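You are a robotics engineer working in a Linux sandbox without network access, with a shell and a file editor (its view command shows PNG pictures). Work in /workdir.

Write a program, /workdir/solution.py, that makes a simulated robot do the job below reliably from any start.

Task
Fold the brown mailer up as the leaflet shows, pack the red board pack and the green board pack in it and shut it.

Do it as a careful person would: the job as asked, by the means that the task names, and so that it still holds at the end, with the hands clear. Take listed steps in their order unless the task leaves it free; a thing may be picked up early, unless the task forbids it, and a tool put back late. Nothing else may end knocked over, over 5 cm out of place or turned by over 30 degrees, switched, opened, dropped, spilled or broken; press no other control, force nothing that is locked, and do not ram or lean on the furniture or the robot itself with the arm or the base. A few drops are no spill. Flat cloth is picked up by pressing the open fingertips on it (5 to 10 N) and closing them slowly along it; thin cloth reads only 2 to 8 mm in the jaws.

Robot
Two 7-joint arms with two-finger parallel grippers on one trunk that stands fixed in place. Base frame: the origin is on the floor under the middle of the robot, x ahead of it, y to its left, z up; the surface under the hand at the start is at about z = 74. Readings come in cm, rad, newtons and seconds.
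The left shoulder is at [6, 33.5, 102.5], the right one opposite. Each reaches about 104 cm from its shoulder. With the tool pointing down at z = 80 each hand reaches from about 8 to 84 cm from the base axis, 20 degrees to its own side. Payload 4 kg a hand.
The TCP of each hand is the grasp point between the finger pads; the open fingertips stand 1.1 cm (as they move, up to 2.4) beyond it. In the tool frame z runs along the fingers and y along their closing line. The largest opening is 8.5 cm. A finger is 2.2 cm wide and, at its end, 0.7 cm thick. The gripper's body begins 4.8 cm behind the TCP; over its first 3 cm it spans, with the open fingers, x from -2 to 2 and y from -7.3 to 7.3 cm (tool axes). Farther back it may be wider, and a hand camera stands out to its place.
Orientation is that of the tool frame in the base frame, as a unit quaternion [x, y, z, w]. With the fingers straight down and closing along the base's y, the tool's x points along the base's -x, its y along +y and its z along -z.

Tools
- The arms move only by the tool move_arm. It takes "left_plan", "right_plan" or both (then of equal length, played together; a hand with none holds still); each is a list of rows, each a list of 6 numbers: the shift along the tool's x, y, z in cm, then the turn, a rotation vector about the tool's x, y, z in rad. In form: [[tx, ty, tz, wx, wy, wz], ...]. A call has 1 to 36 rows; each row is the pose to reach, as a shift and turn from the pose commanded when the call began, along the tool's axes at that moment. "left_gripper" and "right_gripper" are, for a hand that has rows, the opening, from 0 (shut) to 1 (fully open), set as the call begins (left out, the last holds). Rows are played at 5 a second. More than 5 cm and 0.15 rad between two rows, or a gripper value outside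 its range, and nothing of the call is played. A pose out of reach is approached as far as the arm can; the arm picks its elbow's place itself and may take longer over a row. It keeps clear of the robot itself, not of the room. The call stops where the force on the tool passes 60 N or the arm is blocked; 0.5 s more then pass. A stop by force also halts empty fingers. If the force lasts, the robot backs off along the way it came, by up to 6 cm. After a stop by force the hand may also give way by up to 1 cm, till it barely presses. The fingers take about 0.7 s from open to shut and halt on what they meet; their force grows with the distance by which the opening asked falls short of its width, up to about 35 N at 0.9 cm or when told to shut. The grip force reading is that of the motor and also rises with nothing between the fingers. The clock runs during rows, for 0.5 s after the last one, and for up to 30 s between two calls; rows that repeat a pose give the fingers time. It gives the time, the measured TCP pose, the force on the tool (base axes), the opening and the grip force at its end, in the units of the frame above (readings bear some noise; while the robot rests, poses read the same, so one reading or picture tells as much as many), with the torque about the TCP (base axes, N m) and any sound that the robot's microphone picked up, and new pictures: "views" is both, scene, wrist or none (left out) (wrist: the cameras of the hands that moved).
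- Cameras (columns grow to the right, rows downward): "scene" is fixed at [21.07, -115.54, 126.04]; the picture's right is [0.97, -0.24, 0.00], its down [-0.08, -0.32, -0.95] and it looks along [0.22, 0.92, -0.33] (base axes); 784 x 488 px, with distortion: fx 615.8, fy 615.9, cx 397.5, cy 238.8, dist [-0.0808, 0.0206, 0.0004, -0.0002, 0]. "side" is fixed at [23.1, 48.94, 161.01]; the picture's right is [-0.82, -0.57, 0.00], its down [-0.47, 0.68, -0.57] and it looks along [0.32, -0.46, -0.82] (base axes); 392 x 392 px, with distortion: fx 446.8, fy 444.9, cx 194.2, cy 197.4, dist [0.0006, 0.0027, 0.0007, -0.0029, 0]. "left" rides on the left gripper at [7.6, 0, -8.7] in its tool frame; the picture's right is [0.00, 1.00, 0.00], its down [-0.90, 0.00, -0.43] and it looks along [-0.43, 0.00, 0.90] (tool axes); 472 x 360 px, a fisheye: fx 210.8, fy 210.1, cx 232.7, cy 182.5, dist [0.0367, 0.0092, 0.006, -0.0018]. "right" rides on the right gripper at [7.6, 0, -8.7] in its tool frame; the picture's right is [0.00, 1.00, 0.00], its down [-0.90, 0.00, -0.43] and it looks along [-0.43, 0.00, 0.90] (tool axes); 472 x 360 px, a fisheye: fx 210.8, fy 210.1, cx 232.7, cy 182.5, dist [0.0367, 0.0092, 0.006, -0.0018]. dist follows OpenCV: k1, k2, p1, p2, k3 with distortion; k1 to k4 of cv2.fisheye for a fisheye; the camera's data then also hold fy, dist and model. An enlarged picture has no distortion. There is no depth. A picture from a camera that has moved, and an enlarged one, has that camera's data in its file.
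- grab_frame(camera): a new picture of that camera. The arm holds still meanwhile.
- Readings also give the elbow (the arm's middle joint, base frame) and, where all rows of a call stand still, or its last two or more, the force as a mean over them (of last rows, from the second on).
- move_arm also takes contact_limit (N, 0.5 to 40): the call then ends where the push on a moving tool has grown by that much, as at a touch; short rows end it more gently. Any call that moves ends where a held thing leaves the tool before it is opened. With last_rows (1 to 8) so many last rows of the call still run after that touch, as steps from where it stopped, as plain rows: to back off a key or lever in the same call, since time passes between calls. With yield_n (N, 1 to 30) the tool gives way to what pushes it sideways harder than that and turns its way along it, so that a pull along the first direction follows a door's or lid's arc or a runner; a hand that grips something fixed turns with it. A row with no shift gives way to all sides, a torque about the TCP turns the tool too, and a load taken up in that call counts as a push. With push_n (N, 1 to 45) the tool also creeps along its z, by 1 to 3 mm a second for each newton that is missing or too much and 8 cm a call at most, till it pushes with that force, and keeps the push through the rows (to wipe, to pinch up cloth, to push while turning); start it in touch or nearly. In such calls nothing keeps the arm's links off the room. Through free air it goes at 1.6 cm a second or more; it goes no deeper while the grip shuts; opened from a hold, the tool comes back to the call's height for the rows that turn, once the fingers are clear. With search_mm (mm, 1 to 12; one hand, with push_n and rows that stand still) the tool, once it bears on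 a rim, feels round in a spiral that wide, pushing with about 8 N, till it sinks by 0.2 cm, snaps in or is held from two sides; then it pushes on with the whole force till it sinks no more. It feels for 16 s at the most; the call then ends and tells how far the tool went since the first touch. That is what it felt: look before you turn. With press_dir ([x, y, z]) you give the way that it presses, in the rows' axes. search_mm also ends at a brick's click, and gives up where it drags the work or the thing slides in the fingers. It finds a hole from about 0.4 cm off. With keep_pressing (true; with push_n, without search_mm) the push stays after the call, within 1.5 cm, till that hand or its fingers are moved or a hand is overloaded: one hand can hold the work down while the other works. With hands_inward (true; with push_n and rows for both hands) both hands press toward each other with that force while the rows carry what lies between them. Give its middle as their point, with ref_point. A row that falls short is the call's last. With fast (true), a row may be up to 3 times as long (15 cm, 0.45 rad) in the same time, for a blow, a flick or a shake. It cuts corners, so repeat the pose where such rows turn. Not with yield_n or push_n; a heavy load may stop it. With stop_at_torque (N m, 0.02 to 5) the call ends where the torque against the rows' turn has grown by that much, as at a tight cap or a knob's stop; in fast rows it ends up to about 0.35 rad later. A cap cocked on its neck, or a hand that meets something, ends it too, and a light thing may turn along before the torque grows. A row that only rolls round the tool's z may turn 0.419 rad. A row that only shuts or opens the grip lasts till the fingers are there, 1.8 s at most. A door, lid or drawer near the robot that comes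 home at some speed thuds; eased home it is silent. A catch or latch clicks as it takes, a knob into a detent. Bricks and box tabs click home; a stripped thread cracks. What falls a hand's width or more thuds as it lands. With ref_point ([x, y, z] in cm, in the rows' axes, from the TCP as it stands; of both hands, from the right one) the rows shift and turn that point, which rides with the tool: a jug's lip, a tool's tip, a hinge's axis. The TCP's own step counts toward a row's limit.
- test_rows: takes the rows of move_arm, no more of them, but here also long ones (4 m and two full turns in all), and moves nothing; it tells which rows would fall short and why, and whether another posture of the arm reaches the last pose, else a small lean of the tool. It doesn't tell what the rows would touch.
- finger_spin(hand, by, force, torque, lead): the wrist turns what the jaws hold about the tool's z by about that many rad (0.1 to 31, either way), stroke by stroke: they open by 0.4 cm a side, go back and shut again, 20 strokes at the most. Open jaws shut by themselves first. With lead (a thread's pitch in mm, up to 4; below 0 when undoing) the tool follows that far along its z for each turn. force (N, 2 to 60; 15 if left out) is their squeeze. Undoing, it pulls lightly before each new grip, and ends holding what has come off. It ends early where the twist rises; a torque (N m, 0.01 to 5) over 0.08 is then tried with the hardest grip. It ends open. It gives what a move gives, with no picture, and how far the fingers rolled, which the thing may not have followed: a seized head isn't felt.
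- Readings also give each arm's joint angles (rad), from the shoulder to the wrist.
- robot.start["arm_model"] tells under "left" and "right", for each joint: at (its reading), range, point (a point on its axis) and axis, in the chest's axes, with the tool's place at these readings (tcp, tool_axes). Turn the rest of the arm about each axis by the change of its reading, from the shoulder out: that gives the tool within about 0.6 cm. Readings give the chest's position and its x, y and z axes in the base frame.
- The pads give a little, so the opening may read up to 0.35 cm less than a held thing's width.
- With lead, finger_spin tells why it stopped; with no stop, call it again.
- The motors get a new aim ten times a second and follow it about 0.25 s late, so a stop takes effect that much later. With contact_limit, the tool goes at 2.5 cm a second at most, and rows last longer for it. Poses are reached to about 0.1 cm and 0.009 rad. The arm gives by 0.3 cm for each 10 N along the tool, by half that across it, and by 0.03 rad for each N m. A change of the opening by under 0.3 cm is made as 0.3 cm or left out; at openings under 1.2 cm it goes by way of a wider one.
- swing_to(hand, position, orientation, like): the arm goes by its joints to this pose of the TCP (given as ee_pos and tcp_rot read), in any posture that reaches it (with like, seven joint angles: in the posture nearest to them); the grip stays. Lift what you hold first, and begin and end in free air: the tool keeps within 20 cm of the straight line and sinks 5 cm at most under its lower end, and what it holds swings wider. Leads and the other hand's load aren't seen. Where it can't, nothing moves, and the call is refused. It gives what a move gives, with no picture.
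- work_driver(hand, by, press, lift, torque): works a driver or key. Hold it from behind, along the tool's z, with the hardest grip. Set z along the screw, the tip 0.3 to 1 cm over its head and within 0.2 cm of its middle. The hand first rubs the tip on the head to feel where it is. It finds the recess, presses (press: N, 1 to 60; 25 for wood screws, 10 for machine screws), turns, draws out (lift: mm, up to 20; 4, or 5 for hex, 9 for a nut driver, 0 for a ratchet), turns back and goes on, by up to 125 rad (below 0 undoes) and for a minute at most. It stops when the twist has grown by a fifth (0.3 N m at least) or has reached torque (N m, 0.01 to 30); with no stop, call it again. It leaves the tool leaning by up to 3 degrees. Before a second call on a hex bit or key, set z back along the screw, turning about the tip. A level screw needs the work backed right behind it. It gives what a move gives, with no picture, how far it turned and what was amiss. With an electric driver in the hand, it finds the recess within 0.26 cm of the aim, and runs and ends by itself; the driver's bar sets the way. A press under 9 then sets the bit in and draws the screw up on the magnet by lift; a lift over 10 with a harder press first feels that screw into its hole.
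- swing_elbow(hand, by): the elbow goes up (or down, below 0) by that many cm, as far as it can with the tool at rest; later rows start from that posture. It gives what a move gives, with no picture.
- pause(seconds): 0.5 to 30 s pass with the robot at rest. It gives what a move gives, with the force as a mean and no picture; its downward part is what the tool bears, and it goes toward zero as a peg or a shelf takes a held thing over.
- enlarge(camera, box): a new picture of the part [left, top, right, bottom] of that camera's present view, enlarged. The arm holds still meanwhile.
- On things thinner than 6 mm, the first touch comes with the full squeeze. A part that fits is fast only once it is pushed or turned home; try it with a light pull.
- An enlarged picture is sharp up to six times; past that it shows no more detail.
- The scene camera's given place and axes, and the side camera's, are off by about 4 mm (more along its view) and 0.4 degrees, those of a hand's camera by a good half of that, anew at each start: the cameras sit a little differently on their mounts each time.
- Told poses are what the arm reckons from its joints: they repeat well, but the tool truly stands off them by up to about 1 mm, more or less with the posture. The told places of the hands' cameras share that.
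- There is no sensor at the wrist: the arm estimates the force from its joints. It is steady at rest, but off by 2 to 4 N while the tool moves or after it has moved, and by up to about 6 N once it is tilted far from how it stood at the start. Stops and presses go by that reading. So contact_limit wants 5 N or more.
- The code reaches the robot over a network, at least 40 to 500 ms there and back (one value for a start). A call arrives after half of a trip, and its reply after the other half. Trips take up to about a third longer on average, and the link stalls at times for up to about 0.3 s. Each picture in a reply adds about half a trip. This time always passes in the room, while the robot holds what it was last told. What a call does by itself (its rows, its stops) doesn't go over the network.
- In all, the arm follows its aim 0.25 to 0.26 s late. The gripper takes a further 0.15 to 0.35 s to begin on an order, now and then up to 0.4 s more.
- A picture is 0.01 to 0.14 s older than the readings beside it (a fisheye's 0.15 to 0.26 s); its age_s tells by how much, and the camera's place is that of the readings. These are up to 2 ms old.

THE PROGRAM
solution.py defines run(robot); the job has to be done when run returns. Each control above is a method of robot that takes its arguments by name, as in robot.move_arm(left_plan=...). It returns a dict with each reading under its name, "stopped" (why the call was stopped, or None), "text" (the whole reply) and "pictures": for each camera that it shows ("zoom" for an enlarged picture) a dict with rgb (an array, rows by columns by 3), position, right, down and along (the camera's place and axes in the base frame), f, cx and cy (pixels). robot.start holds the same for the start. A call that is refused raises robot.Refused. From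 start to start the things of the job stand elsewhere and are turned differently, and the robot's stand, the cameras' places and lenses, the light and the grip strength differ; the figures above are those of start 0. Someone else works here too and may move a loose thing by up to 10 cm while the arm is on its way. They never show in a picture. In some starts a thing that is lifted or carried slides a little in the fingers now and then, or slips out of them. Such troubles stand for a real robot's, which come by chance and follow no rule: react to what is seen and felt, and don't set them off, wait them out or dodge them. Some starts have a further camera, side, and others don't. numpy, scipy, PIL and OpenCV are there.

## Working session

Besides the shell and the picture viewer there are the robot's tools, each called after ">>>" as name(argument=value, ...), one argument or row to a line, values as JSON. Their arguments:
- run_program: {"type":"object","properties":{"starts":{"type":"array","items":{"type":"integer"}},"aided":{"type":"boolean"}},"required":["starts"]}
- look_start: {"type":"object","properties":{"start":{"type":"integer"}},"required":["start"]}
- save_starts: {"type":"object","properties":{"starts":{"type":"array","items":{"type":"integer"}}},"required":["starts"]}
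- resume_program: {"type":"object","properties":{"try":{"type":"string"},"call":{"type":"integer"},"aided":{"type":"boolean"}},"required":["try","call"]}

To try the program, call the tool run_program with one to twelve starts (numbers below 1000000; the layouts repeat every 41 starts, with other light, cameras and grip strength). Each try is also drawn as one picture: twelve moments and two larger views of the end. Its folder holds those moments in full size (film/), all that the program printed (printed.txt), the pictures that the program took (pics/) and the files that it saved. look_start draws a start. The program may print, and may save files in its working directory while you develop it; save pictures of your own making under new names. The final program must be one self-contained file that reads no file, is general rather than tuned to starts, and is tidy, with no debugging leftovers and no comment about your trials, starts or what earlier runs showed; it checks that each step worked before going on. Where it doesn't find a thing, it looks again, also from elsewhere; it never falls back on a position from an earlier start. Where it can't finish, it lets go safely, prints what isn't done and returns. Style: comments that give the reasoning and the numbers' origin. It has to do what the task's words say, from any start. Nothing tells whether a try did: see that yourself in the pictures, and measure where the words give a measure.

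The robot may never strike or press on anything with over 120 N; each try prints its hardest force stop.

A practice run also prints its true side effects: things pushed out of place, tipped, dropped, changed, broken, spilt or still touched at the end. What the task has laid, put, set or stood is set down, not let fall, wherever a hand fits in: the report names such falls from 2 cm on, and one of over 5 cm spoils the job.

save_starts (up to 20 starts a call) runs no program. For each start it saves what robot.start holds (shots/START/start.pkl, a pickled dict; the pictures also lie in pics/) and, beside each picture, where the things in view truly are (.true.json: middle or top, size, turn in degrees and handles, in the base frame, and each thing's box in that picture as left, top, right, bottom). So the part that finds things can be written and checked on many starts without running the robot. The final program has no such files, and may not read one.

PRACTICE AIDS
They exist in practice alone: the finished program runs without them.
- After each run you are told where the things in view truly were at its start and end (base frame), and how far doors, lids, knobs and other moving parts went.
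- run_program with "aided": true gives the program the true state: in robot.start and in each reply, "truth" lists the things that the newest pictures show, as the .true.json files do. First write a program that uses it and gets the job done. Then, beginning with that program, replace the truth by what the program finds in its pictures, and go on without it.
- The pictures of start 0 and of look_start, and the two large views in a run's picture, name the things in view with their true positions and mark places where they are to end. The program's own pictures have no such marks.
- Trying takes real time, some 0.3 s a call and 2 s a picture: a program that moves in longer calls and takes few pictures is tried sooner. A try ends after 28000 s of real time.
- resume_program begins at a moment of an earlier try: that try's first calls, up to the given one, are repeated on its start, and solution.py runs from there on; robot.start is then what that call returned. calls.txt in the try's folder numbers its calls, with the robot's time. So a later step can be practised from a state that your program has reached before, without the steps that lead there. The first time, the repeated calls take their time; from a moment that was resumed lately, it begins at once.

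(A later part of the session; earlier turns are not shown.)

```bash
cd /workdir && sed -n 283,590p src/job.py
```

```text
        self.press(holder, hold)
        self.go(hand, tip(20.4, -1.3, 28, 7.5), under(0, 28, 1.5), step=1.5)
        self.go(hand, under(5, 29, 1.5), under(10, 30, 1.5), under(20, 31, 1.7), under(30, 34), step=2)
        self.go(hand, under(40, 39), under(50, 45), under(60, 52), under(66, 57), step=2)
        self.go(hand, tip(4.6, 9, 57), tip(1.2, 3.5, 57), step=2)
        self.go(hand, *[tip(3.3 * cos(a) + CARD / 2, 3.3 * sin(a) + 0.1, lean)
                        for a, lean in ((90, 50), (105, 42), (120, 35), (133, 28), (145, 22), (158, 18))])
        self.arms.pause(6)
        self.go(hand, tip(-2.3, 2.4, 28), tip(-1.2, 3.3, 40), tip(1, 3.3, 55), tip(5, 4, 55), step=1.5)
        self.go_both({hand: [tip(11, 8, 35)], holder: [raised(hold, 1), backed(raised(hold, 1), 8)]})

    def base_hold(self, s):
        """Where the other side's hand presses the base down while side s is folded."""
        return hold_pose(self.box, [-4.2 * s, -0.8], [-22 * s, -7], 90 + 90 * s)

    def ear_sweep(self, s, end):
        """The fingertips' way round an ear's upright crease, at the back (end = 1) or the front (-1). They
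        push low on the ear, where that tips its wall least, and the hand leans clear of walls and lid."""
        angles = [-42, -25, 0, 25, 45, 65, 90, 110, 124, 135]
        radii = np.interp(angles, [-42, -25, 25, 90], [4.7, 4.1, 3.9, 3.3])
        heights = np.interp(angles, [-25, 45, 140], [1.4, 1.85, 1.2])
        outward = np.interp(angles, [25, 65, 110, 140], [37, 31, 18, 12])
        forward = np.interp(angles, [-25, 0, 65, 90], [-6, -6, 20, 24] if end > 0 else [14, 12, 3, 3])
        return [self.box.pose([s * (8.6 + r * cos(a)), end * (5.7 - r * sin(a)), z], [s * out, -ahead], -90)
                for a, r, z, out, ahead in zip(angles, radii, heights, outward, forward)]

    def ears(self, s):
        hand, holder, hold = HAND_AT[s], HAND_AT[-s], self.base_hold(s)
        folds = self.bench.folds
        ends = [end for end, ear in ((1, 'back ear'), (-1, 'front ear')) if folds[ear, s] < 90 - SLACK]
        for end in ends:
            sweep = self.ear_sweep(s, end)
            before = backed(sweep[0], 2)
            if end == ends[0]:
                self.travel({holder: raised(hold, 1.5), hand: before}, 7.5, grip={hand: 0, holder: 0})
                self.press(holder, hold)
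            else:
                self.travel({hand: before}, 7.5)
            self.go(hand, sweep[0], step=2.5)
            self.go(hand, *sweep[1:], hold=16, step=1.5)
            # A stroke along the ear's upper edge then seats it on the base and draws its wall upright.
            seat = [self.box.pose([8.6 * s, v * end, z], [4 * s, -26 if end > 0 else 3], -90,
                                  [HALF_FINGER * end, 0, TIP])
                    for v, z in ((4.3, 6.2), (4.2, 4.55), (3.0, 4.3), (3.0, 6.2))]
            self.go(hand, sweep[7], sweep[5], raised(sweep[5], 4.5), seat[0], step=1.5)
            self.go(hand, *seat[1:3], step=0.45, hold=2)
            self.go(hand, seat[3])

    def side_wall(self, s):
        """Does what the wall needs next. One that has sprung open twice is bent at the wrong crease."""
        if self.bench.folds['outer', s] >= 90 - SLACK:
            self.seat_wall(s)
        elif self.squeezes[s] < 2:
            self.close_wall(s)
        else:
            self.open_wall(s)

    def open_wall(self, s):
        """Pushes the flap's free edge back out about the wall's foot, so that it can be bent afresh. The
        fingertips start inside the box, just above the ears."""
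        hand, holder, hold = HAND_AT[s], HAND_AT[-s], self.base_hold(s)
        arc = [self.box.pose([u * s, -0.8, z], [5 * s, -6], -90)
               for u, z in ((6, 5.2), (9.5, 5.2), (11.5, 4.3), (13, 3.3), (14.5, 2.8))]
        self.travel({holder: raised(hold, 1.5)}, 8, grip={holder: 0})
        self.press(holder, hold)
        self.travel({hand: arc[0]}, 9, grip={hand: 0})
        self.go(hand, *arc[1:], step=1, hold=15)
        self.go(hand, arc[2], raised(arc[1], 4), step=1.5)
        self.squeezes[s] = 0

    def seat_wall(self, s):
        """The top of a closed wall may spring back enough to keep the tabs short of home. The fingertips
        then push on its inner edge, right over them."""
        hand = HAND_AT[s]
        top = self.box.pose([8.45 * s, -0.8, WALL], [-5 * s, -6], -90)
        self.travel({hand: raised(top, 1.5)}, 8, grip={hand: 0})
        self.press(hand, top, 24)
        self.go(hand, raised(top, 5), step=1.5)

    def close_wall(self, s):
        """A side flap is a chain of outer wall, narrow top and inner wall. Its three creases are bent
        first, which leaves it a hook; the hook is then rolled over the ears and squeezed home."""
        hand, holder, hold = HAND_AT[s], HAND_AT[-s], self.base_hold(s)
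        crease = self.box.sub([8.84 * s, -0.8, 0], 90 - 90 * s)
        spin, aside = -90 * s, -6 * s  # the camera faces the front, and the hand leans off the lid

        def outer(x, z, lean, gap=4.3):
            """The tip of the outer finger at (x, z)."""
            return crease.pose([x, 0, z], [lean, aside], spin, fingertip(gap, -s))

        self.travel({holder: raised(hold, 1.5)}, 8, grip={holder: 0})
        self.press(holder, hold, 28)
        if not flap_stands(self.bench.folds, s) or self.bench.folds['outer', s] < 28:
            self.bend_hook(s, crease, spin, aside, [outer(7, 9, 30, 1.2), outer(8, 4, 55, 1.2)])
        else:
            self.travel({hand: outer(8, 4, 55, 1.2)}, 9, grip={hand: 1.2})
        # The outer finger slides under the outer wall and raises it, while the inner one passes over it.
        self.go(hand, outer(7.5, 1.2, 55), grip=4.3, hold=2)
        self.go(hand, outer(4, 1.3, 55), outer(3, 1.8, 55), outer(2, 2.8, 55), outer(0.4, 3.6, 50), step=1)
        # As the hand comes upright, sinks and closes, the inner finger takes the inner wall down and in.
        self.go(hand, outer(0.3, 3.6, 15), outer(0.25, 2.6, 8), step=0.5, swing=0.09)
        for gap, z in ((3.5, 2.0), (2.7, 0.35), (2.0, 0.35), (1.3, 0.45)):
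            self.go(hand, outer(0.15, z, gap, gap), grip=gap, step=0.5, hold=1)
        # The finished wall is 0.65 cm thick. Squeezed and pressed down, its two tabs click into the base.
        self.go(hand, *[outer(0.1, z, 0, 0.65) for z in (0.45, 0.45, 0.7)], grip=0, hold=2)
        self.go(hand, outer(0.1, 0.3, 0, 0.65))
        self.squeezes[s] += 1
        self.go(hand, self.arms.pose[hand], grip=2.5, hold=2)
        self.go(hand, raised(self.arms.pose[hand], 6))

    def bend_hook(self, s, crease, spin, aside, way_out):
        """Bends all three creases of a side flap with its inner wall as the handle."""
        hand, folds, last_crease = HAND_AT[s], self.bench.folds, crease.sub([5.17, 0, 0], 0)

        def handle(foot, angle, deep=0.9):
            """The inner wall, pinched to within `deep` of its crease at `foot` (x, z), at this angle."""
            x, z = foot + deep * heading(angle)
            return crease.pose([x, 0, z + CARD / 2], [90 - angle, aside], spin)

        def lifted(outer_angle, angle=115):
            return handle(4.7 * heading(outer_angle), angle, 0.4)

        if not flap_stands(folds, s):
            self.travel({hand: crease.pose([12.5, 0, 4], [0, aside], 0)}, 7, grip={hand: 0})
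            if not self.bench.flap_is_up(s):
                self.flick(hand, last_crease, SIDE_FLAP, 0, aside)
            self.scoop(hand, last_crease, spin)
            # The hand sinks till the inner fingertip stands on the outer wall.
            self.go(hand, handle([5.12, 0.18], 75), handle([5.05, 0.18], 90, 0.5), step=0.7)
        else:
            # The bending was cut short and has left the inner wall upright, so it is taken from above.
            astride = handle(4.7 * heading(folds['outer', s]), min(flap_angle(folds, s), 110))
            self.travel({hand: backed(astride, 5)}, 9, grip={hand: 4})
            self.go(hand, astride, step=1.5)
        self.pinch(hand)
        # The top is too narrow to take hold of. As the hand leans in, the inner fingertip levers it up, and a
        # push of some 15 N, first inward and then down, rolls it on past square.
        feet = [4.9, 0.35], [4.6, 0.5], [4.2, 0.5], [3.8, 0.45], [3.55, 0.25], [3.5, -0.1], [3.6, -0.4]
        self.go(hand, *map(handle, feet, (102, 109, 114, 116, 116, 116, 116)), step=0.25)
        self.arms.pause(5)
        self.go(hand, lifted(10, 108), lifted(20, 110), lifted(35), step=1)
        self.go(hand, lifted(50), lifted(62), lifted(75), step=1, hold=8)
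        # The hook is let go where it no longer pulls, so that it does not jump.
        slack = handle(4.75 * heading(45), 112, 0.4)
        self.go(hand, lifted(60), slack, step=1)
        self.go(hand, slack, grip=1.3, hold=2)
        self.go(hand, backed(handle(5.12 * heading(45), 108), 4.6), *way_out, step=2)

    def lid_flaps(self, s):
        """The wing of that side and, after the second wing, the tuck flap. The other hand grips the
        finished wall of its own side, since a push high on the lid would tip the box."""
        holder = HAND_AT[-s]
        hold = self.box.pose([-8.6 * s, -2.6, 2], [0, -15], -90)
        self.travel({holder: raised(hold, 4.5)}, 8, grip={holder: 2.4})
        self.confirm(holder)
        self.go(holder, hold, step=1.5)
        self.go(holder, hold, grip=0, hold=3)
        if self.bench.folds['wing', s] < 90 - SLACK:
            self.wing(s)
        if s < 0 and self.bench.folds['tuck'] < TUCK - SLACK:
            self.tuck_flap(s)
        self.let_wall_go(holder, hold)

    def wing(self, s):
        """The upright lid gives way to a mere push, so the wing is turned between fingers that are nearly
        shut. That gets it half way; then it is squeezed flat against the lid, and springs back to square."""
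        hand = HAND_AT[s]

        def fork(angle, z=12.2, r=2.5):
            radial = np.array([s * cos(angle), -sin(angle)])
            return self.box.pose([*([8 * s, LID_HINGE[0]] + r * radial), z], 12 * radial, bearing(radial))

        def astride(u, gap=2.6):
            """One finger behind the lid, and the other before the wing."""
            return self.box.pose([u * s, 6.2, 12.7], [0, 0], 90 - 90 * s, fingertip(gap, -s))

        now = self.bench.folds['wing', s]
        if now < 45:
            self.travel({hand: fork(now, r=7.5)}, 12, grip={hand: 4.5})
            self.go(hand, fork(now), step=1.5)
            self.go(hand, fork(now), grip=0.6, hold=2)
            self.go(hand, *[fork(angle) for angle in range(15, 121, 15) if angle > now], hold=6)
            self.go(hand, fork(100), fork(80), fork(62))
            self.go(hand, fork(62), grip=2.6, hold=1)
            self.go(hand, fork(62, z=16), step=2)
        self.travel({hand: astride(12.5)}, 16, grip={hand: 2.6})
        self.go(hand, astride(6), step=0.7)
        self.go(hand, astride(6), astride(6, 1.9), grip=1.3, hold=14)
        self.go(hand, astride(6), grip=2.6, hold=2)
        self.go(hand, astride(12), step=1.5)

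    def tuck_flap(self, s):
        """Turns the flap between nearly shut fingers that come at 45 degrees from the side and above. The
        lid is leant back meanwhile, which keeps the hand high."""
        hand, box = HAND_AT[s], self.box

        def fork(lid, bend, out=1.9):
            """The fingertips `out` from the crease, with the lid and the flap bent by these angles."""
            flap = np.array([0, *heading(90 + lid + bend)])
            z, x = -unit(flap + [s, 0, 0]), unit(flap - [s, 0, 0])
            axes = box.axes @ np.column_stack([x, np.cross(z, x), z])
            return backed((box.at([0, *(LID_HINGE + LID * heading(90 + lid))] + out * flap), axes), TIP)

        now = self.bench.folds['tuck']
        self.travel({hand: fork(-2, now, 6.5)}, 22, grip={hand: 7})
        self.go(hand, fork(-2, now), step=1.5)
        self.go(hand, fork(-2, now), grip=0.6, hold=3)
        self.go(hand, fork(-12, 30), fork(-22, 65), fork(-25, 100), step=1, hold=10)
        self.go(hand, fork(-10, 75), fork(8, 52), step=1)
        self.go(hand, fork(8, 52), grip=3.5, hold=2)
        self.go(hand, fork(8, 52, 7), step=1.5)

    def shut(self):
        """The open fingers straddle the tuck flap's crease, one behind the lid and one before the flap. They
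        take the lid down and bend the flap past square just as its edge comes to the front wall, so that it
        goes in behind it. The finger on the lid then presses it home."""
        hand, holder, box = 'left', 'right', self.box
        gap, u = 5.0, 2.8  # beside the thumb notch

        def cradle(lid, bend, on_flap=2.6):
            on_lid = -on_flap * cos(bend) + np.sqrt(gap**2 - (on_flap * sin(bend))**2)
            crease = LID_HINGE + LID * heading(90 + lid)
            front = crease + on_flap * heading(90 + lid + bend) + CARD / 2 * heading(lid + bend)
            back = crease - on_lid * heading(90 + lid) + CARD / 2 * heading(lid)
            return box.pose([u, *front], [0, min(-bearing(back - front), 40)], 0, fingertip(gap, 1))

        # The holder bears on the outer edge of its wall, clear of the wing that slides down inside.
        hold = box.pose([-8.92, -2.5, WALL], [-28, 0], 180, [-0.5, 0, TIP])
        self.travel({holder: raised(hold, 1.5)}, 8, grip={holder: 0})
        self.press(holder, hold, 14)
        way = list(map(cradle, (-12, 0, 12, 24, 36, 46, 55, 62), (52, 54, 60, 68, 80, 94, 106, 107)))
        self.travel({hand: backed(way[0], 2)}, 22, grip={hand: gap})
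        self.go(hand, way[0])
        self.go(hand, *way[1:], step=0.8)
        self.go(hand, cradle(69, 106), cradle(74, 105), step=0.5)
        home = box.pose([u, -1.8, 4.5], [0, 3], 0, fingertip(gap, -1))
        self.go(hand, raised(home, 1.5), step=0.5)
        self.go(hand, home, step=0.4, hold=8)
        self.go(hand, raised(home, 5), step=1.5)
        self.go(holder, backed(hold, 5), step=1.5)


# ------------------------------------------------------------------------------------------------- packing

# A grasp is the hand's spin against the pack and its lean about the closing line. Into the box a pack goes
# held by its width, with the hand leaning away from the lid; to be moved aside it may be held in any way.
PACKING_GRASPS = ((90, 15), (-90, 15))
ALL_GRASPS = tuple(itertools.product((90, -90, 0, 180), (15, 0, -15, 30, -30)))


def pack_pose(pack, grasp, lift=0):
    """The hand about a pack that is `lift` over this frame, with the fingertips 0.3 cm above its bottom."""
    spin, lean = grasp
    place = [0.4, 0, 0.3 + HALF_FINGER * abs(sin(lean)) + lift]
    return pack.sub([0, 0, 0], spin).pose(place, [lean, 0], 0, fingertip(PACK[0], 0))


class Packing(Skills):
    """Moves packs out of the way of the folding, and into the box."""

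    def choose_grasp(self, colour, grasps):
        """The hand, the grasp and its margin in cm from obstacles and from the limits of the arm."""
        pack, tops = self.bench.packs[colour], self.bench.obstacles(colour)
        hand = 'left' if pack.origin[1] > self.box.origin[1] / 2 else 'right'

        def margin(grasp):
            pose = pack_pose(pack, grasp)
            return min(room(arm_shape(hand, pose, 7.5), tops), ease(hand, pose), 1.5)

        def awkwardness(spin, lean):
            """Taken by its length, a pack leaves the open fingers little play."""
            return abs(wrap(pack.yaw + spin)) / 300 + abs(lean - 15) / 100 + 0.8 * (spin % 180 == 0)

        grasp = max(grasps, key=lambda grasp: margin(grasp) - awkwardness(*grasp))
        return hand, grasp, margin(grasp)

    def well_placed(self, colour, spare):
        """Whether the pack is clear of the work by half its diagonal and can be taken for packing."""
        cell = tuple(np.round((self.bench.packs[colour].origin[:2] - GRID[0, 0]) / CELL).astype(int))
        margin = min(self.bench.work_area()[cell] - 4.2, self.choose_grasp(colour, PACKING_GRASPS)[2])
        return margin > spare or self.bench.inside(colour) or self.bench.on_walls(colour)

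    def take(self, colour, hand, grasp):
        """Grips the pack and lifts it just off the table."""
        pack = self.bench.packs[colour]
        width = PACK[int(grasp[0] % 180 == 0)]
        self.travel({hand: pack_pose(pack, grasp, 4.5)}, 8, grip={hand: min(width + 2.5, FULL_OPEN)})
        # Someone may move the pack while the hand comes down. The first picture corrects the aim; the
        # second, from just above it, shows that it is still there.
        pack = self.look_again(colour, hand, 2)
        self.go(hand, pack_pose(pack, grasp, 2.5), step=1.5, hold=2)
        pack = self.look_again(colour, hand, 0.7)
        self.go(hand, pack_pose(pack, grasp), step=0.5, contact_limit=12)
        self.go(hand, pack_pose(pack, grasp), grip=width - 1, hold=3)
        if abs(self.arms.opening(hand) - width) > 0.4:
            raise Trouble(f'the {colour} pack is not between the fingers')
        self.bench.astray.add(colour)
        # It is drawn away from the leaflet before the hand turns it.
        drawn = Frame([min(pack.origin[0], self.bench.foot - 7), *pack.origin[1:]], pack.yaw)
        self.carry(hand, pack_pose(pack, grasp, 1.2), pack_pose(drawn, grasp, 1.2))

    def look_again(self, colour, hand, within):
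        """The pack's frame by a picture from this hand, if it lies `within` of where it was last seen."""
        was = self.bench.packs[colour]
        found = self.bench.find_pack([self.bench.view(hand)], colour)
        pack = self.bench.packs[colour]
        if not found or np.linalg.norm(pack.origin - was.origin) > within or abs(pack.yaw - was.yaw) > 15:
            raise Trouble(f'the {colour} pack is not where it was')
```

View /workdir/runs/080_start8226/film.png

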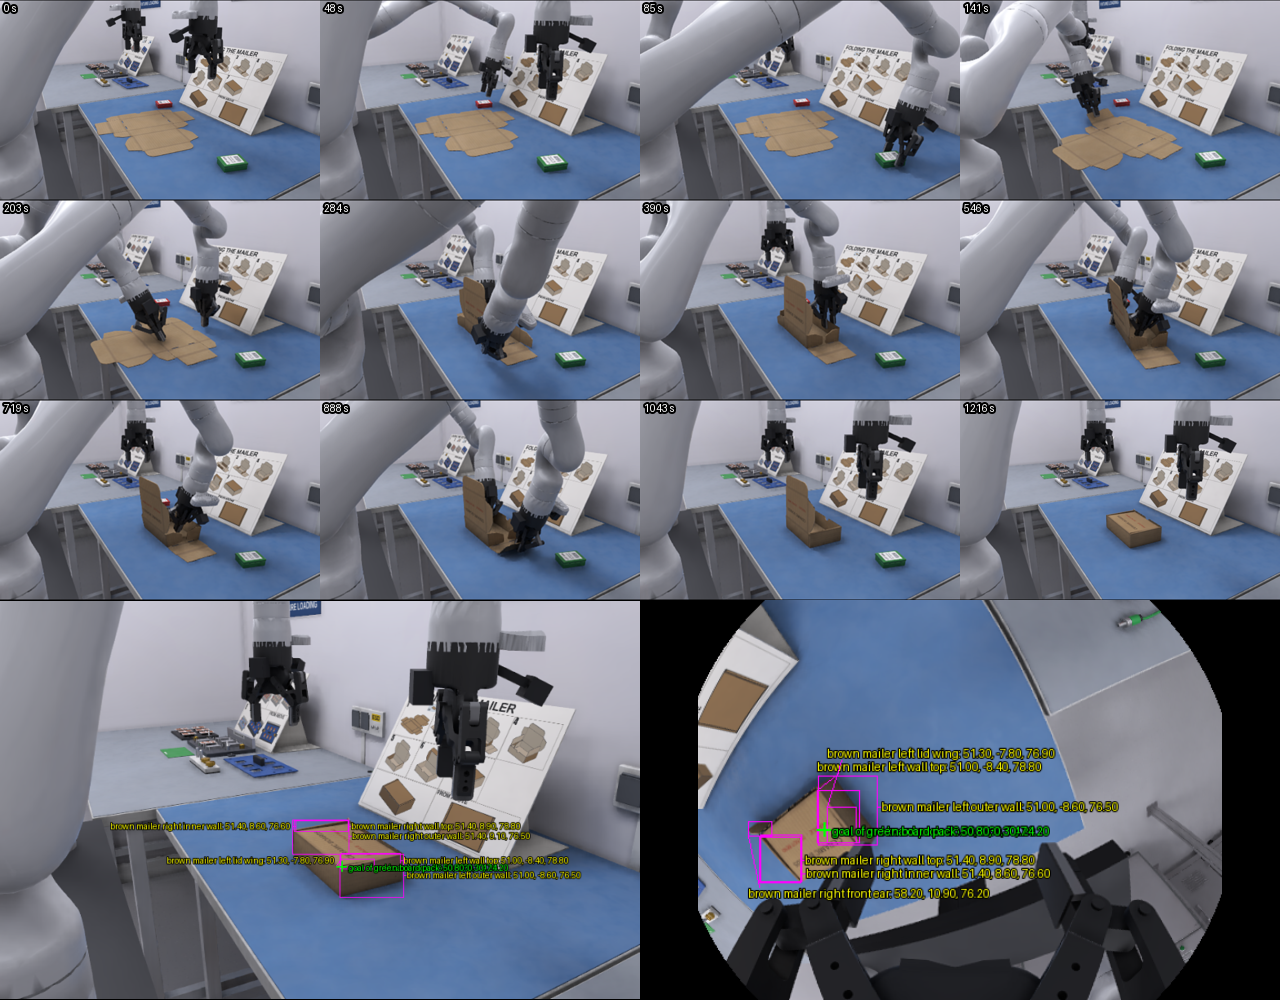

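```bash
cd /workdir && sed -n 100,290p runs/080_start8226/calls.txt | cut -c1-220; cat both; cat steps; cat seq
```

```text
100 196.7 s move_arm
101 201.0 s move_arm
102 202.4 s move_arm
103 203.4 s move_arm
104 203.6 s grab_frame
105 204.7 s move_arm
106 205.7 s move_arm
107 207.2 s move_arm
108 208.8 s move_arm
109 210.3 s move_arm
110 211.3 s move_arm
111 215.4 s move_arm
112 222.1 s pause
113 224.3 s move_arm
114 227.5 s move_arm
115 230.4 s move_arm
116 230.5 s grab_frame
117 230.8 s grab_frame
118 235.3 s move_arm
119 240.1 s move_arm
120 241.8 s move_arm
121 243.1 s move_arm
122 244.1 s move_arm
123 244.2 s grab_frame
124 245.9 s move_arm
125 247.7 s move_arm
126 249.9 s move_arm
127 252.6 s move_arm
128 254.6 s move_arm
129 261.2 s pause
130 263.8 s move_arm
131 265.4 s move_arm
132 269.3 s move_arm
133 270.5 s move_arm
134 274.1 s move_arm
135 274.3 s grab_frame
136 274.6 s grab_frame
137 278.8 s move_arm
138 282.9 s move_arm
139 284.1 s move_arm
140 285.3 s move_arm
141 285.4 s grab_frame
142 286.4 s move_arm
143 293.0 s move_arm
144 296.2 s move_arm
145 298.7 s move_arm
146 299.5 s move_arm
147 302.0 s move_arm
148 302.9 s move_arm
149 309.1 s move_arm
150 312.3 s move_arm
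151 314.8 s move_arm
152 315.6 s move_arm
153 318.5 s move_arm
154 321.6 s move_arm
155 321.7 s grab_frame
156 322.0 s grab_frame
157 326.0 s move_arm
158 330.7 s move_arm
159 331.9 s move_arm
160 333.0 s move_arm
161 333.1 s grab_frame
162 334.1 s move_arm
163 340.7 s move_arm
164 343.9 s move_arm
165 346.3 s move_arm
166 347.2 s move_arm
167 349.7 s move_arm
168 350.5 s move_arm
169 356.8 s move_arm
170 359.9 s move_arm
171 362.4 s move_arm
172 363.2 s move_arm
173 366.4 s move_arm
174 369.3 s move_arm
175 369.4 s grab_frame
176 369.7 s grab_frame
177 375.3 s move_arm
178 379.6 s move_arm
179 379.8 s grab_frame
180 381.4 s move_arm
181 383.4 s move_arm
182 387.1 s move_arm
183 389.6 s move_arm
184 391.0 s move_arm
185 393.7 s move_arm
186 396.7 s move_arm
187 396.9 s grab_frame
188 397.1 s grab_frame
189 401.2 s move_arm
190 405.5 s move_arm
191 406.8 s move_arm
192 407.8 s move_arm
193 407.9 s grab_frame
194 408.9 s move_arm
195 412.6 s move_arm
196 414.1 s move_arm
197 415.6 s move_arm
198 417.1 s move_arm
199 418.8 s move_arm
200 420.4 s move_arm
201 421.9 s move_arm
202 424.4 s move_arm
203 427.5 s move_arm
204 427.8 s grab_frame
205 428.1 s grab_frame
206 433.3 s move_arm
207 437.8 s move_arm
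208 437.9 s grab_frame
209 439.3 s move_arm
210 441.4 s move_arm
211 445.2 s move_arm
212 448.2 s move_arm
213 449.6 s move_arm
214 452.2 s move_arm
215 455.1 s move_arm
216 455.2 s grab_frame
217 455.4 s grab_frame
218 459.4 s move_arm
219 463.9 s move_arm
220 465.2 s move_arm
221 466.3 s move_arm
222 466.4 s grab_frame
223 467.4 s move_arm
224 474.1 s move_arm
225 477.1 s move_arm
226 479.6 s move_arm
227 480.5 s move_arm
228 482.9 s move_arm
229 483.8 s move_arm
230 490.0 s move_arm
231 493.1 s move_arm
232 495.5 s move_arm
233 496.4 s move_arm
234 499.4 s move_arm
235 502.7 s move_arm
236 502.8 s grab_frame
237 503.1 s grab_frame
238 507.5 s move_arm
239 511.8 s move_arm
240 511.9 s grab_frame
241 513.3 s move_arm
242 515.4 s move_arm
243 519.0 s move_arm
244 521.1 s move_arm
245 522.5 s move_arm
246 525.0 s move_arm
247 528.0 s move_arm
248 528.1 s grab_frame
249 528.4 s grab_frame
250 531.7 s move_arm
251 536.2 s move_arm
252 537.5 s move_arm
253 538.5 s move_arm
254 538.6 s grab_frame
255 539.6 s move_arm
256 546.3 s move_arm
257 550.1 s move_arm
258 552.6 s move_arm
259 553.4 s move_arm
260 556.0 s move_arm
261 556.8 s move_arm
262 563.1 s move_arm
263 566.1 s move_arm
264 568.6 s move_arm
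265 570.2 s move_arm
266 573.2 s move_arm
267 576.3 s move_arm
268 576.5 s grab_frame
269 576.7 s grab_frame
270 581.9 s move_arm
271 585.9 s move_arm
272 586.1 s grab_frame
273 587.4 s move_arm
274 589.5 s move_arm
275 592.8 s move_arm
276 595.2 s move_arm
277 596.7 s move_arm
278 599.3 s move_arm
279 602.0 s move_arm
280 602.1 s grab_frame
281 602.4 s grab_frame
282 606.1 s move_arm
283 610.4 s move_arm
284 611.7 s move_arm
285 612.9 s move_arm
286 613.1 s grab_frame
287 616.0 s move_arm
288 617.5 s move_arm
289 619.5 s move_arm
290 623.6 s move_arm
#!/usr/bin/env python3
# both RUN : before the lid and at the end, for each try
import sys,glob
from PIL import Image,ImageDraw
ds=sorted(glob.glob('/workdir/runs/%03d_*'%int(sys.argv[1]))); W=Image.new('RGB',(6*250,215*((len(ds)+2)//3)))
for i,d in enumerate(ds):
    for k,f in enumerate(sorted(glob.glob(d+'/pics/*_left.png'))[-2:]):
        p=Image.open(f).convert('RGB').crop((145,85,335,250)).resize((250,215),Image.LANCZOS)
        ImageDraw.Draw(p).text((4,4),d.split('start')[-1],fill='yellow'); W.paste(p,((i%3*2+k)*250,i//3*215))
W.save('/workdir/pics/both%s.png'%sys.argv[1])
#!/bin/bash
# steps RUN : calls per step from the front wall on (11 steps if none was repeated)
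for d in /workdir/runs/$(printf %03d $1)_*; do echo "${d##*start}: $(/workdir/seq $d | awk 'NR>1{if($3~/P/)on=1; printf "%s%d ", (on&&!was?"| ":""), length($3); was=on; n+=on} END{print "=",n}')"; done
#!/usr/bin/env python3
# seq RUNDIR... : the calls, one line per step (a step ends with the look's two pictures)
import sys,re
for d in sys.argv[1:]:
    L=[l.split() for l in open(d+'/calls.txt')]
    s=''.join({'move_arm':'.','grab_frame':'G','pause':'P','swing_to':'S','test_rows':'T'}.get(l[3],'?') for l in L)
    print(d); i=0
    for m in re.finditer(r'.*?GG\.',s): print(' ',m.start()+1,L[m.start()][1],m[0])
```

```bash
cd /workdir && cat src/see.py | sed -n 1,420p
```

```text
# ------------------------------------------------------------------------------------- the things' shapes

CARD = 0.16  # the card's thickness
WALL = 4.85  # the height of the finished side walls
PACKS = ('red', 'green')
PACK = np.array([5.0, 6.8, 2.1])  # a board pack's width, length and height


def outline(corners, spacing=0.5):
    """Evenly spaced points round a polygon."""
    corners = np.array(corners, float)
    return np.vstack([np.linspace(a, b, int(np.linalg.norm(b - a) / spacing) + 1, endpoint=False)
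                      for a, b in zip(corners, np.roll(corners, -1, axis=0))])


def cut_panels():
    """The mailer's die cut, measured on the flat blank in (u, v). For each panel: the panel that it hangs
    on, a point of its crease, the crease's axis and the panel's outline."""
    panels = {}

    def add(name, parent, crease, corners):
        crease = np.array([*crease, 0])
        panels[name] = parent, crease, unit(np.cross(crease, UP)), outline([(u, v, 0) for u, v in corners])

    for name, parent, v, half in (
            ('base', None, 1, [(8.84, -5.6), (8.84, 5.65)]),
            ('front', 'base', -5.6, [(8.6, -5.6), (8.6, -10.23), (1.05, -10.23), (0.7, -9.35)]),
            ('back', 'base', 5.65, [(8.6, 5.65), (8.6, 10.3)]),
            ('lid', 'back', 10.3, [(8, 10.3), (8, 21.32)]),
            ('tuck', 'lid', 21.32, [(7.6, 21.32), (7.6, 23.45), (7.33, 24.45), (6.6, 25.18), (5.6, 25.45)])):
        add(name, parent, (0, v), half + [(-a, b) for a, b in half[::-1]])
    ear = [(8.6, 5.85), (13.4, 5.9), (13.75, 6.3), (13.75, 8.55), (11.2, 9.95), (8.6, 10.1)]
    wing = [(8, 10.6), (9.4, 11.2), (10.7, 12.3), (11.6, 13.8), (11.9, 15.2), (11.9, 19.45), (8, 20.85)]
    for s in (1, -1):
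        for name, parent, u, corners in (
                ('back ear', 'back', 8.6, ear),
                ('front ear', 'front', 8.6, [(a, -b) for a, b in ear]),
                ('outer', 'base', 8.84, [(8.84, -5.65), (13.53, -5.65), (13.53, 5.65), (8.84, 5.65)]),
                ('top', ('outer', s), 13.53, [(13.53, -5.65), (14.01, -5.35), (14.01, 5.35), (13.53, 5.65)]),
                ('inner', ('top', s), 14.01, [(14.01, -5.35), (18.6, -5.05), (18.6, 5.05), (14.01, 5.35)]),
                ('wing', 'lid', 8, wing)):
            add((name, s), parent, (u * s, 0), [(a * s, b) for a, b in corners])
    return panels


PANELS = cut_panels()
EARS = list(itertools.product(('back ear', 'front ear'), (1, -1)))


def mailer_shape(folds):
    """The panels' outlines in the mailer's own frame, with the creases at these angles (0 if left out)."""
    hung, loops = {None: (np.eye(3), CARD / 2 * UP)}, []
    for name, (parent, crease, axis, points) in PANELS.items():
        axes, origin = hung[parent]
        bent = axes @ turn(axis, folds.get(name, 0))
        hung[name] = bent, origin + (axes - bent) @ crease
        loops.append(hung[name][1] + points @ bent.T)
    return loops


def flap_angle(folds, s):
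    """The slope of that side's inner wall. The creases on both sides of the narrow top look alike in a
    picture, so only the sum is sure."""
    return sum(folds[crease, s] for crease in ('outer', 'top', 'inner'))


def flap_stands(folds, s):
    """Whether that side's flap is bent into a hook; one that was only lifted springs back below 40."""
    return flap_angle(folds, s) > 70


def pack_shape(roll=0, height=0, size=PACK):
    """The outlines of a pack's top and four sides, rolled about its length and resting at this height."""
    foot = np.array([(-1, -1, -1), (1, -1, -1), (1, 1, -1), (-1, 1, -1)]) * size / 2
    top = foot + size[2] * UP
    faces = [top] + [[foot[i - 1], foot[i], top[i], top[i - 1]] for i in range(4)]
    middle = height + (size[0] * abs(sin(roll)) + size[2] * abs(cos(roll))) / 2
    return [outline(face, 0.3) @ turn([0, 1, 0], roll).T + middle * UP for face in faces]


def on_table(p):
    """The frame at x, y and yaw, the first three of p."""
    return Frame([p[0], p[1], TABLE], p[2])


def placed(loops, p):
    frame = on_table(p)
    return [frame.at(loop) for loop in loops]


# -------------------------------------------------------------------------------------------------- seeing

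# Hues as log(R/G) and log(B/G), less those of the blue mat in the same picture, so that a camera's
# brightness and colour cast cancel. Where two are given, the hue ranges between them with the light.
HUES = {'mat': [(0, 0)], 'grey': [(0.27, -0.29)], 'card': [(0.44, -0.54), (0.62, -0.75)],
        'red': [(1.15, -0.2), (0.65, -0.23)], 'green': [(-0.22, -0.48), (0, -0.4)]}
GREY, DARK = 1, -1
# The map of the table covers all that the hands can reach.
CELL = 0.5
GRID = np.dstack(np.meshgrid(np.arange(10, 115, CELL), np.arange(-70, 70, CELL), indexing='ij'))


def layer(height):
    """The cells of the map as points at this height over the table."""
    return np.dstack([GRID, np.full(GRID.shape[:2], TABLE + height)])


def footprint(loops):
    """The cells of the map under these outlines."""
    mask = np.zeros(GRID.shape[:2], np.uint8)
    for loop in loops:
        cv2.fillPoly(mask, [np.round((loop[:, :2] - GRID[0, 0]) / CELL).astype(np.int32)[:, ::-1]], 1)
    return mask


def project(cam, points):
    """The pixels of base-frame points, by OpenCV's lens models, and which of them lie in the picture."""
    d = np.asarray(points, float) - np.asarray(cam['position'])
    x, y, z = (d @ np.asarray(cam[axis]) for axis in ('right', 'down', 'along'))
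    k = cam.get('dist')
    if cam.get('model') == 'fisheye' and k is not None:
        r = np.hypot(x, y) + 1e-9
        t = np.arctan2(r, z)
        s = t * (1 + k[0] * t**2 + k[1] * t**4 + k[2] * t**6 + k[3] * t**8) / r
        a, b, ok = x * s, y * s, t < 1.05
    else:
        a, b, ok = x / np.maximum(z, 1), y / np.maximum(z, 1), z > 1
        if k is not None and len(k) == 5:
            r2 = a * a + b * b
            ok = ok & (r2 < 1.0)
            g = 1 + k[0] * r2 + k[1] * r2**2 + k[4] * r2**3
            a, b = (a * g + 2 * k[2] * a * b + k[3] * (r2 + 2 * a * a),
                    b * g + k[2] * (r2 + 2 * b * b) + 2 * k[3] * a * b)
    px = np.stack([cam['cx'] + cam['f'] * a, cam['cy'] + cam.get('fy', cam['f']) * b], -1) - 0.5
    h, w = cam['rgb'].shape[:2]
    return px, ok & (px[..., 0] > 0) & (px[..., 0] < w - 1) & (px[..., 1] > 0) & (px[..., 1] < h - 1)


def remounted(cam, error):
    """The camera shifted (cm) and turned (degrees) along its own axes."""
    axes = np.column_stack([cam['right'], cam['down'], cam['along']])
    right, down, along = (axes @ Rot.from_rotvec(np.radians(error[3:])).as_matrix()).T
    return dict(cam, position=cam['position'] + axes @ error[:3], right=right, down=down, along=along)


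class View:
    """A hand camera's picture, with each pixel sorted by its hue."""

    def __init__(self, hand, cam):
        self.hand, self.cam = hand, cam
        self.rgb = cv2.GaussianBlur(cam['rgb'].astype(np.float32), (0, 0), 0.7) + 4
        hue = np.log(self.rgb[..., [0, 2]] / self.rgb[..., 1:2])
        light = self.rgb.max(axis=2)
        # The mat is the bluest thing in any view of the table.
        blue = np.where(light > 60, hue[..., 1] - hue[..., 0], -9)
        mat = np.median(np.dstack([hue, light])[blue > np.percentile(blue, 97) - 0.22], axis=0)
        off = np.stack([np.linalg.norm(hue[:, :, None] - mat[:2] - shades, axis=3).min(axis=2)
                        for shades in HUES.values()])
        # The black grippers are a fifth as bright as the mat; white that is blown out has lost its hue.
        self.kind = np.where(light > 0.22 * mat[2], off.argmin(axis=0), DARK)
        self.kind[(self.kind == GREY) & (light < 0.6 * mat[2])] = DARK
        self.kind[self.rgb.min(axis=2) > 205] = GREY
        self.signs = {}

    def sign(self, colour):
        """+1 where that colour is, below 0 where the background is, and 0 where a hand or a pack may
        hide it."""
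        if colour not in self.signs:
            values = np.array([-1, -0.5, -1, 0, 0, 0], np.float32)
            values[list(HUES).index(colour)] = 1
            sign = values[self.kind]
            if colour in PACKS:
                # A white label leaves only a rim of a pack's colour, so the rim's hull is filled in.
                rim = (sign > 0) & (cv2.blur((sign > 0).astype(np.float32), (5, 5)) > 0.18)
                count, group = cv2.connectedComponents(cv2.dilate(rim.astype(np.uint8), np.ones((15, 15))))
                for k in range(1, count):
                    cv2.fillConvexPoly(sign, cv2.convexHull(np.argwhere((rim & (group == k)).T)), 1)
            self.signs[colour] = sign
        return self.signs[colour]

    def at(self, colour, points):
        """The sign at these base-frame points; 0 outside the picture."""
        px, ok = project(self.cam, points)
        px = np.where(ok[..., None], px, 0).round().astype(int)
        return np.where(ok, self.sign(colour)[px[..., 1], px[..., 0]], 0)

    def cover(self, loops, cam=None):
        """The pixels that these outlines (base frame) would fill."""
        mask = np.zeros(self.kind.shape, np.uint8)
        for loop in loops:
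            sixteenths = np.clip(project(cam or self.cam, loop)[0] * 16, -1e5, 1e5)
            cv2.fillPoly(mask, [sixteenths.astype(np.int32)], 1, shift=4)
        return mask

    def edges(self, colour, loops, cam, reach):
        """Looks for the edge of that colour within `reach` pixels of the outlines' silhouette. Returns which
        points lie on the silhouette, their outward normals, how far off the edge is, and whether one is."""
        px, ok = project(cam, np.vstack(loops))
        parts = np.split(px, np.cumsum([len(loop) for loop in loops])[:-1])
        along = np.vstack([np.roll(p, -1, axis=0) - np.roll(p, 1, axis=0) for p in parts])
        normal = along[:, ::-1] * [1, -1] / (np.linalg.norm(along, axis=1, keepdims=True) + 1e-9)

        def sample(image, steps):
            at = (px[:, None] + normal[:, None] * np.array(steps)[:, None]).astype(np.float32)
            return cv2.remap(image, at[..., 0], at[..., 1], cv2.INTER_LINEAR)

        filled = sample(self.cover(loops, cam), [-4, -1.7, 1.7, 4]).astype(int)
        way = filled[:, :2].sum(axis=1) - filled[:, 2:].sum(axis=1)
        unhidden = sample(abs(self.sign(colour)), [-3, 3]).min(axis=1) > 0.25
        which = np.flatnonzero(ok & unhidden & (abs(way) == 2))
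        if not len(which):
            return which, normal[which], np.zeros(0), np.zeros(0, bool)
        px, normal = px[which], normal[which] * np.sign(way[which])[:, None]
        steps = np.arange(-reach - 3, reach + 4)
        sign, rgb = sample(self.sign(colour), steps), sample(self.rgb, steps)
        # Three pixels inside less three outside: 6 for a clean edge on the mat, 4.5 against grey.
        contrast = sign[:, :-6] + sign[:, 1:-5] + sign[:, 2:-4] - sign[:, 4:-2] - sign[:, 5:-1] - sign[:, 6:]
        best = (contrast - 0.08 * abs(steps[3:-3])).argmax(axis=1)
        # The mix of the colours on its two sides places the edge to a fraction of a pixel.
        row = np.arange(len(px))
        near = rgb[row[:, None], best[:, None] + np.arange(7)]
        span = near[:, :1] - near[:, 6:]
        share = np.clip(((near - near[:, 6:]) * span).sum(axis=2) / ((span**2).sum(axis=2) + 1), 0, 1)
        return which, normal, steps[best] + share.sum(axis=1) - 0.5, contrast[row, best] > 3.6


def search(views, colour, loops, yaws, within):
    """The x, y and yaw on the table at which that colour covers these outlines best in all the views.
    The shape is cut into layers of 2 cm, and each is slid over the views as they map onto its height."""
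    inner = np.vstack([loop.mean(axis=0) + t * (loop - loop.mean(axis=0)) for loop in loops
                       for t in np.linspace(0.05, 0.98, 16)])
    level = 2 * np.round(inner[:, 2] / 2)
    maps = {}
    for z in np.unique(level):
        signs = np.array([view.at(colour, layer(z)) for view in views])
        bare = np.any([view.at('mat', layer(z)) > 0 for view in views], axis=0)
        mean = signs.sum(axis=0) / np.maximum((signs != 0).sum(axis=0), 1.5)
        # Card may hide the thing from some views, but where even one sees the mat, nothing is.
        maps[z] = (mean + 0.4 * (signs > 0).any(axis=0) - bare).astype(np.float32)
    half = int(np.linalg.norm(inner[:, :2], axis=1).max() / CELL) + 2
    best = -np.inf, None
    for yaw in yaws:
        cells = np.round(inner[:, :2] @ turn(UP, yaw)[:2, :2].T / CELL).astype(int) + half
        score, count = 0, 0
        for z in maps:
            stencil = np.zeros((2 * half + 1,) * 2, np.float32)
            stencil[tuple(cells[level == z].T)] = 1
            score, count = score + cv2.filter2D(maps[z], -1, stencil), count + stencil.sum()
        score = np.where(within, cv2.GaussianBlur(score / count, (0, 0), 1), -9)
        if score.max() > best[0]:
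            best = score.max(), np.array([*GRID.reshape(-1, 2)[score.argmax()], yaw])
    return best[1]


def fit(views, colour, outlines, start, leeway, camera=lambda p, view: view.cam, reaches=(10, 8, 6, 4, 3, 3)):
    """Adjusts the numbers p, which lie about `leeway` from `start`, till outlines(p) lie on the edges in the
    views: least squares that discount stray edges, sought ever nearer. Returns p and the fit's quality,
    the share of the silhouette that has an edge within two pixels."""
    start, leeway = np.array(start, float), np.array(leeway, float)
    # Blur swells or shrinks a whole silhouette by some 0.3 pixels, which is one more unknown.
    p, swell = start.copy(), 0.0
    for reach in reaches:
        loops = outlines(p)
        nudged = [p] + list(p + 0.01 * np.diag(leeway))
        points = [np.vstack(outlines(q)) for q in nudged]
        slopes, misses, seen = [], [], []
        for view in views:
            which, normal, miss, found = view.edges(colour, loops, camera(p, view), reach)
            out = np.array([(project(camera(q, view), moved[which])[0] * normal).sum(axis=1)
                            for q, moved in zip(nudged, points)])
            slopes.append(np.column_stack([(out[1:] - out[0]).T / 0.01, np.full(len(which), 0.3)]))
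            misses.append(miss - swell)
            seen.append(found)
        slopes, misses, seen = np.vstack(slopes), np.hstack(misses), np.hstack(seen)
        step = np.zeros(len(p) + 1)
        strayed = np.append((p - start) / leeway, swell / 0.3)
        for _ in range(4):
            weight = 0.3 * seen / (1 + ((misses - slopes @ step) / (0.05 * reach**2 + 0.2))**2)
            step = np.linalg.solve((slopes.T * weight) @ slopes + np.eye(len(step)),
                                   slopes.T @ (weight * misses) - strayed)
        p, swell = p + step[:-1] * leeway, swell + 0.3 * step[-1]
    return p, (seen & (abs(misses - slopes @ step) < 2)).sum() / max(len(seen), 30)


def match_mailer(views, start, folds):
    """From this guess on, the mailer's place and crease angles that suit the views, led by their quality."""
    p = fit(views, 'card', partial(placed, mailer_shape(folds)), start, [2, 2, 6], reaches=(16, 12, 8, 5))[0]
    folds = dict(folds)
    creases = [name for name in PANELS if name != 'base' and name not in EARS]

    def overlap(change):
        name, angle = change
        loops = placed(mailer_shape({**folds, name: angle}), p)
        pixels = sum((view.cover(loops) * view.sign('card')).sum() for view in views)
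        return pixels - 1.5 * abs(angle - folds[name])

    def outlines(q):
        return placed(mailer_shape({**folds, **dict(zip(creases, q[3:]))}), q)

    # A panel far from its guess is beyond the edges' reach, so each crease is first tried at all angles.
    for _ in range(5):
        name, angle = max(itertools.product(creases, range(0, 101, 15)), key=overlap)
        if overlap((name, angle)) < overlap((name, folds[name])) + 20:
            break
        folds[name] = angle
    leeway = [1, 1, 3] + [1 if abs(folds[name]) < 5 else 4 for name in creases]
    p, quality = fit(views, 'card', outlines, [*p, *map(folds.get, creases)], leeway, reaches=(8, 6, 4, 3, 3))
    folds.update(zip(creases, p[3:]))
    for ear in EARS:
        if folds[PANELS[ear][0]] > 60 and not flap_stands(folds, ear[1]):
            across = next(view for view in views if SIDE[view.hand] != ear[1])
            folds[ear] = ear_angle(across, p, folds, ear)
    return quality, on_table(p), folds


def ear_angle(view, p, folds, ear):
    """An ear stands in front of other card, so it shows only by its shade: upright card gets less than
    two thirds of the light of card that lies flat."""
    def cover(names, angle):
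        loops = dict(zip(PANELS, placed(mailer_shape({**folds, ear: angle}), p)))
        return (view.cover([loops[name] for name in names]) > 0) & (view.sign('card') > 0)

    light = view.rgb[..., 0] / np.percentile(view.rgb[cover(PANELS, 0), 0], 90)
    shade = np.clip(0.68 - light, -0.15, 0.15) * ~cover(('front', 'back', 'lid', ('wing', ear[1])), 0)
    return max(range(-12, 101, 4), key=lambda angle: shade[cover([ear], angle)].sum())


def match_pack(views, colour, within, roll, height):
    """The place and roll of a pack that lies level (roll 0) at this height, or is tipped up (90), led by
    their quality. A tipped pack may lean on a wall, so its roll is left free."""
    def outlines(p, size=PACK):
        return placed(pack_shape(p[3] if roll else 0, height, size), p)

    x, y, yaw = search(views, colour, pack_shape(roll, height), range(0, 180, 15), within)
    p, quality = max((fit(views, colour, outlines, [x, y, yaw + off, roll], [2, 2, 15, 20])
                      for off in (0, 45, 90, 135)), key=lambda found: found[1])
    # One corner would fit in several ways, so some view has to show the whole top.
    whole = any((view.at(colour, outlines(p, PACK * [0.8, 0.8, 1])[0]) != 0).mean() > 0.8 for view in views)
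    return quality * whole, on_table(p).sub(height * UP, 0), p[3]


# ----------------------------------------------------------------------------------- the table as it stands

PIVOT = np.array([0, 5.5, 0])  # the middle of the flat blank, about which it is turned


class Bench:
    """What the pictures have shown of the table and the things on it."""

    def __init__(self, robot):
        self.robot = robot
        self.mounts = {hand: np.zeros(6) for hand in HANDS}
        self.box, self.folds = None, dict.fromkeys(PANELS, 0.0)
        self.packs, self.rolls = {}, dict.fromkeys(PACKS, 0)
        self.astray = set()  # the packs that have been taken up and not set down
        self.doubted = None  # the mailer's place when a single picture last spoke against it
        self.free = self.heights = None  # maps of the mat, and of how high things stand round it
        self.edge = self.foot = None  # the x of the table's near edge and of the leaflet's foot

    def view(self, hand):
        return View(hand, remounted(self.robot.grab_frame(camera=hand)['pictures'][hand], self.mounts[hand]))

    def find_blank(self, views):
        """Finds the flat blank. Seen from several sides, its known outline also tells how the cameras sit
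        on their mounts, which is some 0.25 cm and 0.25 degrees off what they report."""
        def camera(p, view):
            return remounted(view.cam, p[3:].reshape(2, 6)[HANDS.index(view.hand)])

        flat = mailer_shape({})
        rough = search(views, 'card', flat, range(0, 360, 4), True)
        p, quality = fit(views, 'card', partial(placed, flat), [*rough] + [0] * 12, [2, 2, 10] + [0.25] * 12,
                         camera)
        if quality < 0.75:
            return False
        self.box = on_table(p)
        self.mounts = {hand: self.mounts[hand] + error for hand, error in zip(HANDS, p[3:].reshape(2, 6))}
        return True

    def map_table(self, views):
        """The free table is the stretch of mat on which the blank lies, with the packs' holes filled in."""
        blank = footprint([self.box.at(loop) for loop in mailer_shape({})])
        bare = np.any([view.at('mat', layer(0)) > 0 for view in views], axis=0)
        mat = cv2.morphologyEx(bare.astype(np.uint8), cv2.MORPH_OPEN, np.ones((5, 5)))
        parts = cv2.connectedComponents(cv2.morphologyEx(mat | blank, cv2.MORPH_CLOSE, np.ones((5, 5))))[1]
        table = (parts == np.median(parts[blank > 0])).astype(np.uint8)
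        self.free = cv2.morphologyEx(table, cv2.MORPH_CLOSE, np.ones((21, 21)), borderValue=0) > 0
        x = GRID[:, :1, 0]
        self.edge = np.percentile(np.where(table & mat, x, 99).min(axis=0)[table.any(axis=0)], 40)
        far = np.where(~self.free & (x > self.edge + 15), x, 999).min(axis=0)
        spanned = ndimage.binary_erosion(far > self.edge + 25, iterations=4)
        self.foot = np.percentile(far[spanned], 5)
        # The leaflet leans back from its foot, rising 1.4 cm per cm to 27 cm. Whatever lies beside the mat
        # is given 10 cm.
        off = ndimage.distance_transform_edt(~self.free) * CELL
        beside = np.clip(1.4 * (off - 2), 0, 10) * (x > self.edge)
        self.heights = np.where(spanned, np.clip(1.4 * (x - far), 0, 27), beside)

    def find_box(self, views, hoped):
        """Measures the mailer, starting both from the folds hoped for and from the folds as they were.
        If neither fits near its last place, the whole table is searched."""
        guesses = [{**self.folds, **hoped}, self.folds] if hoped else [self.folds]
        found = [match_mailer(views, [*self.box.origin[:2], self.box.yaw], folds) for folds in guesses]
        if max(match[0] for match in found) < 0.75:
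            for folds in guesses:
                rough = search(views, 'card', mailer_shape(folds), range(0, 360, 5), self.free)
                found.append(match_mailer(views, rough, folds))
        # An inner wall adds nothing to the silhouette, so a near tie goes to the first guess.
        quality, box, folds = max(found, key=lambda match: match[0] + 0.03 * (match is found[0]))
        if quality > 0.65:
            self.box = box
            self.folds.update(folds)
        return quality > 0.65

    def box_has_moved(self, hand):
        """A quick check by one picture. It is left out where a full look has just overruled it."""
        doubted, self.doubted = self.doubted, None
        if doubted and np.linalg.norm(doubted.origin - self.box.origin) < 1:
            return False
```

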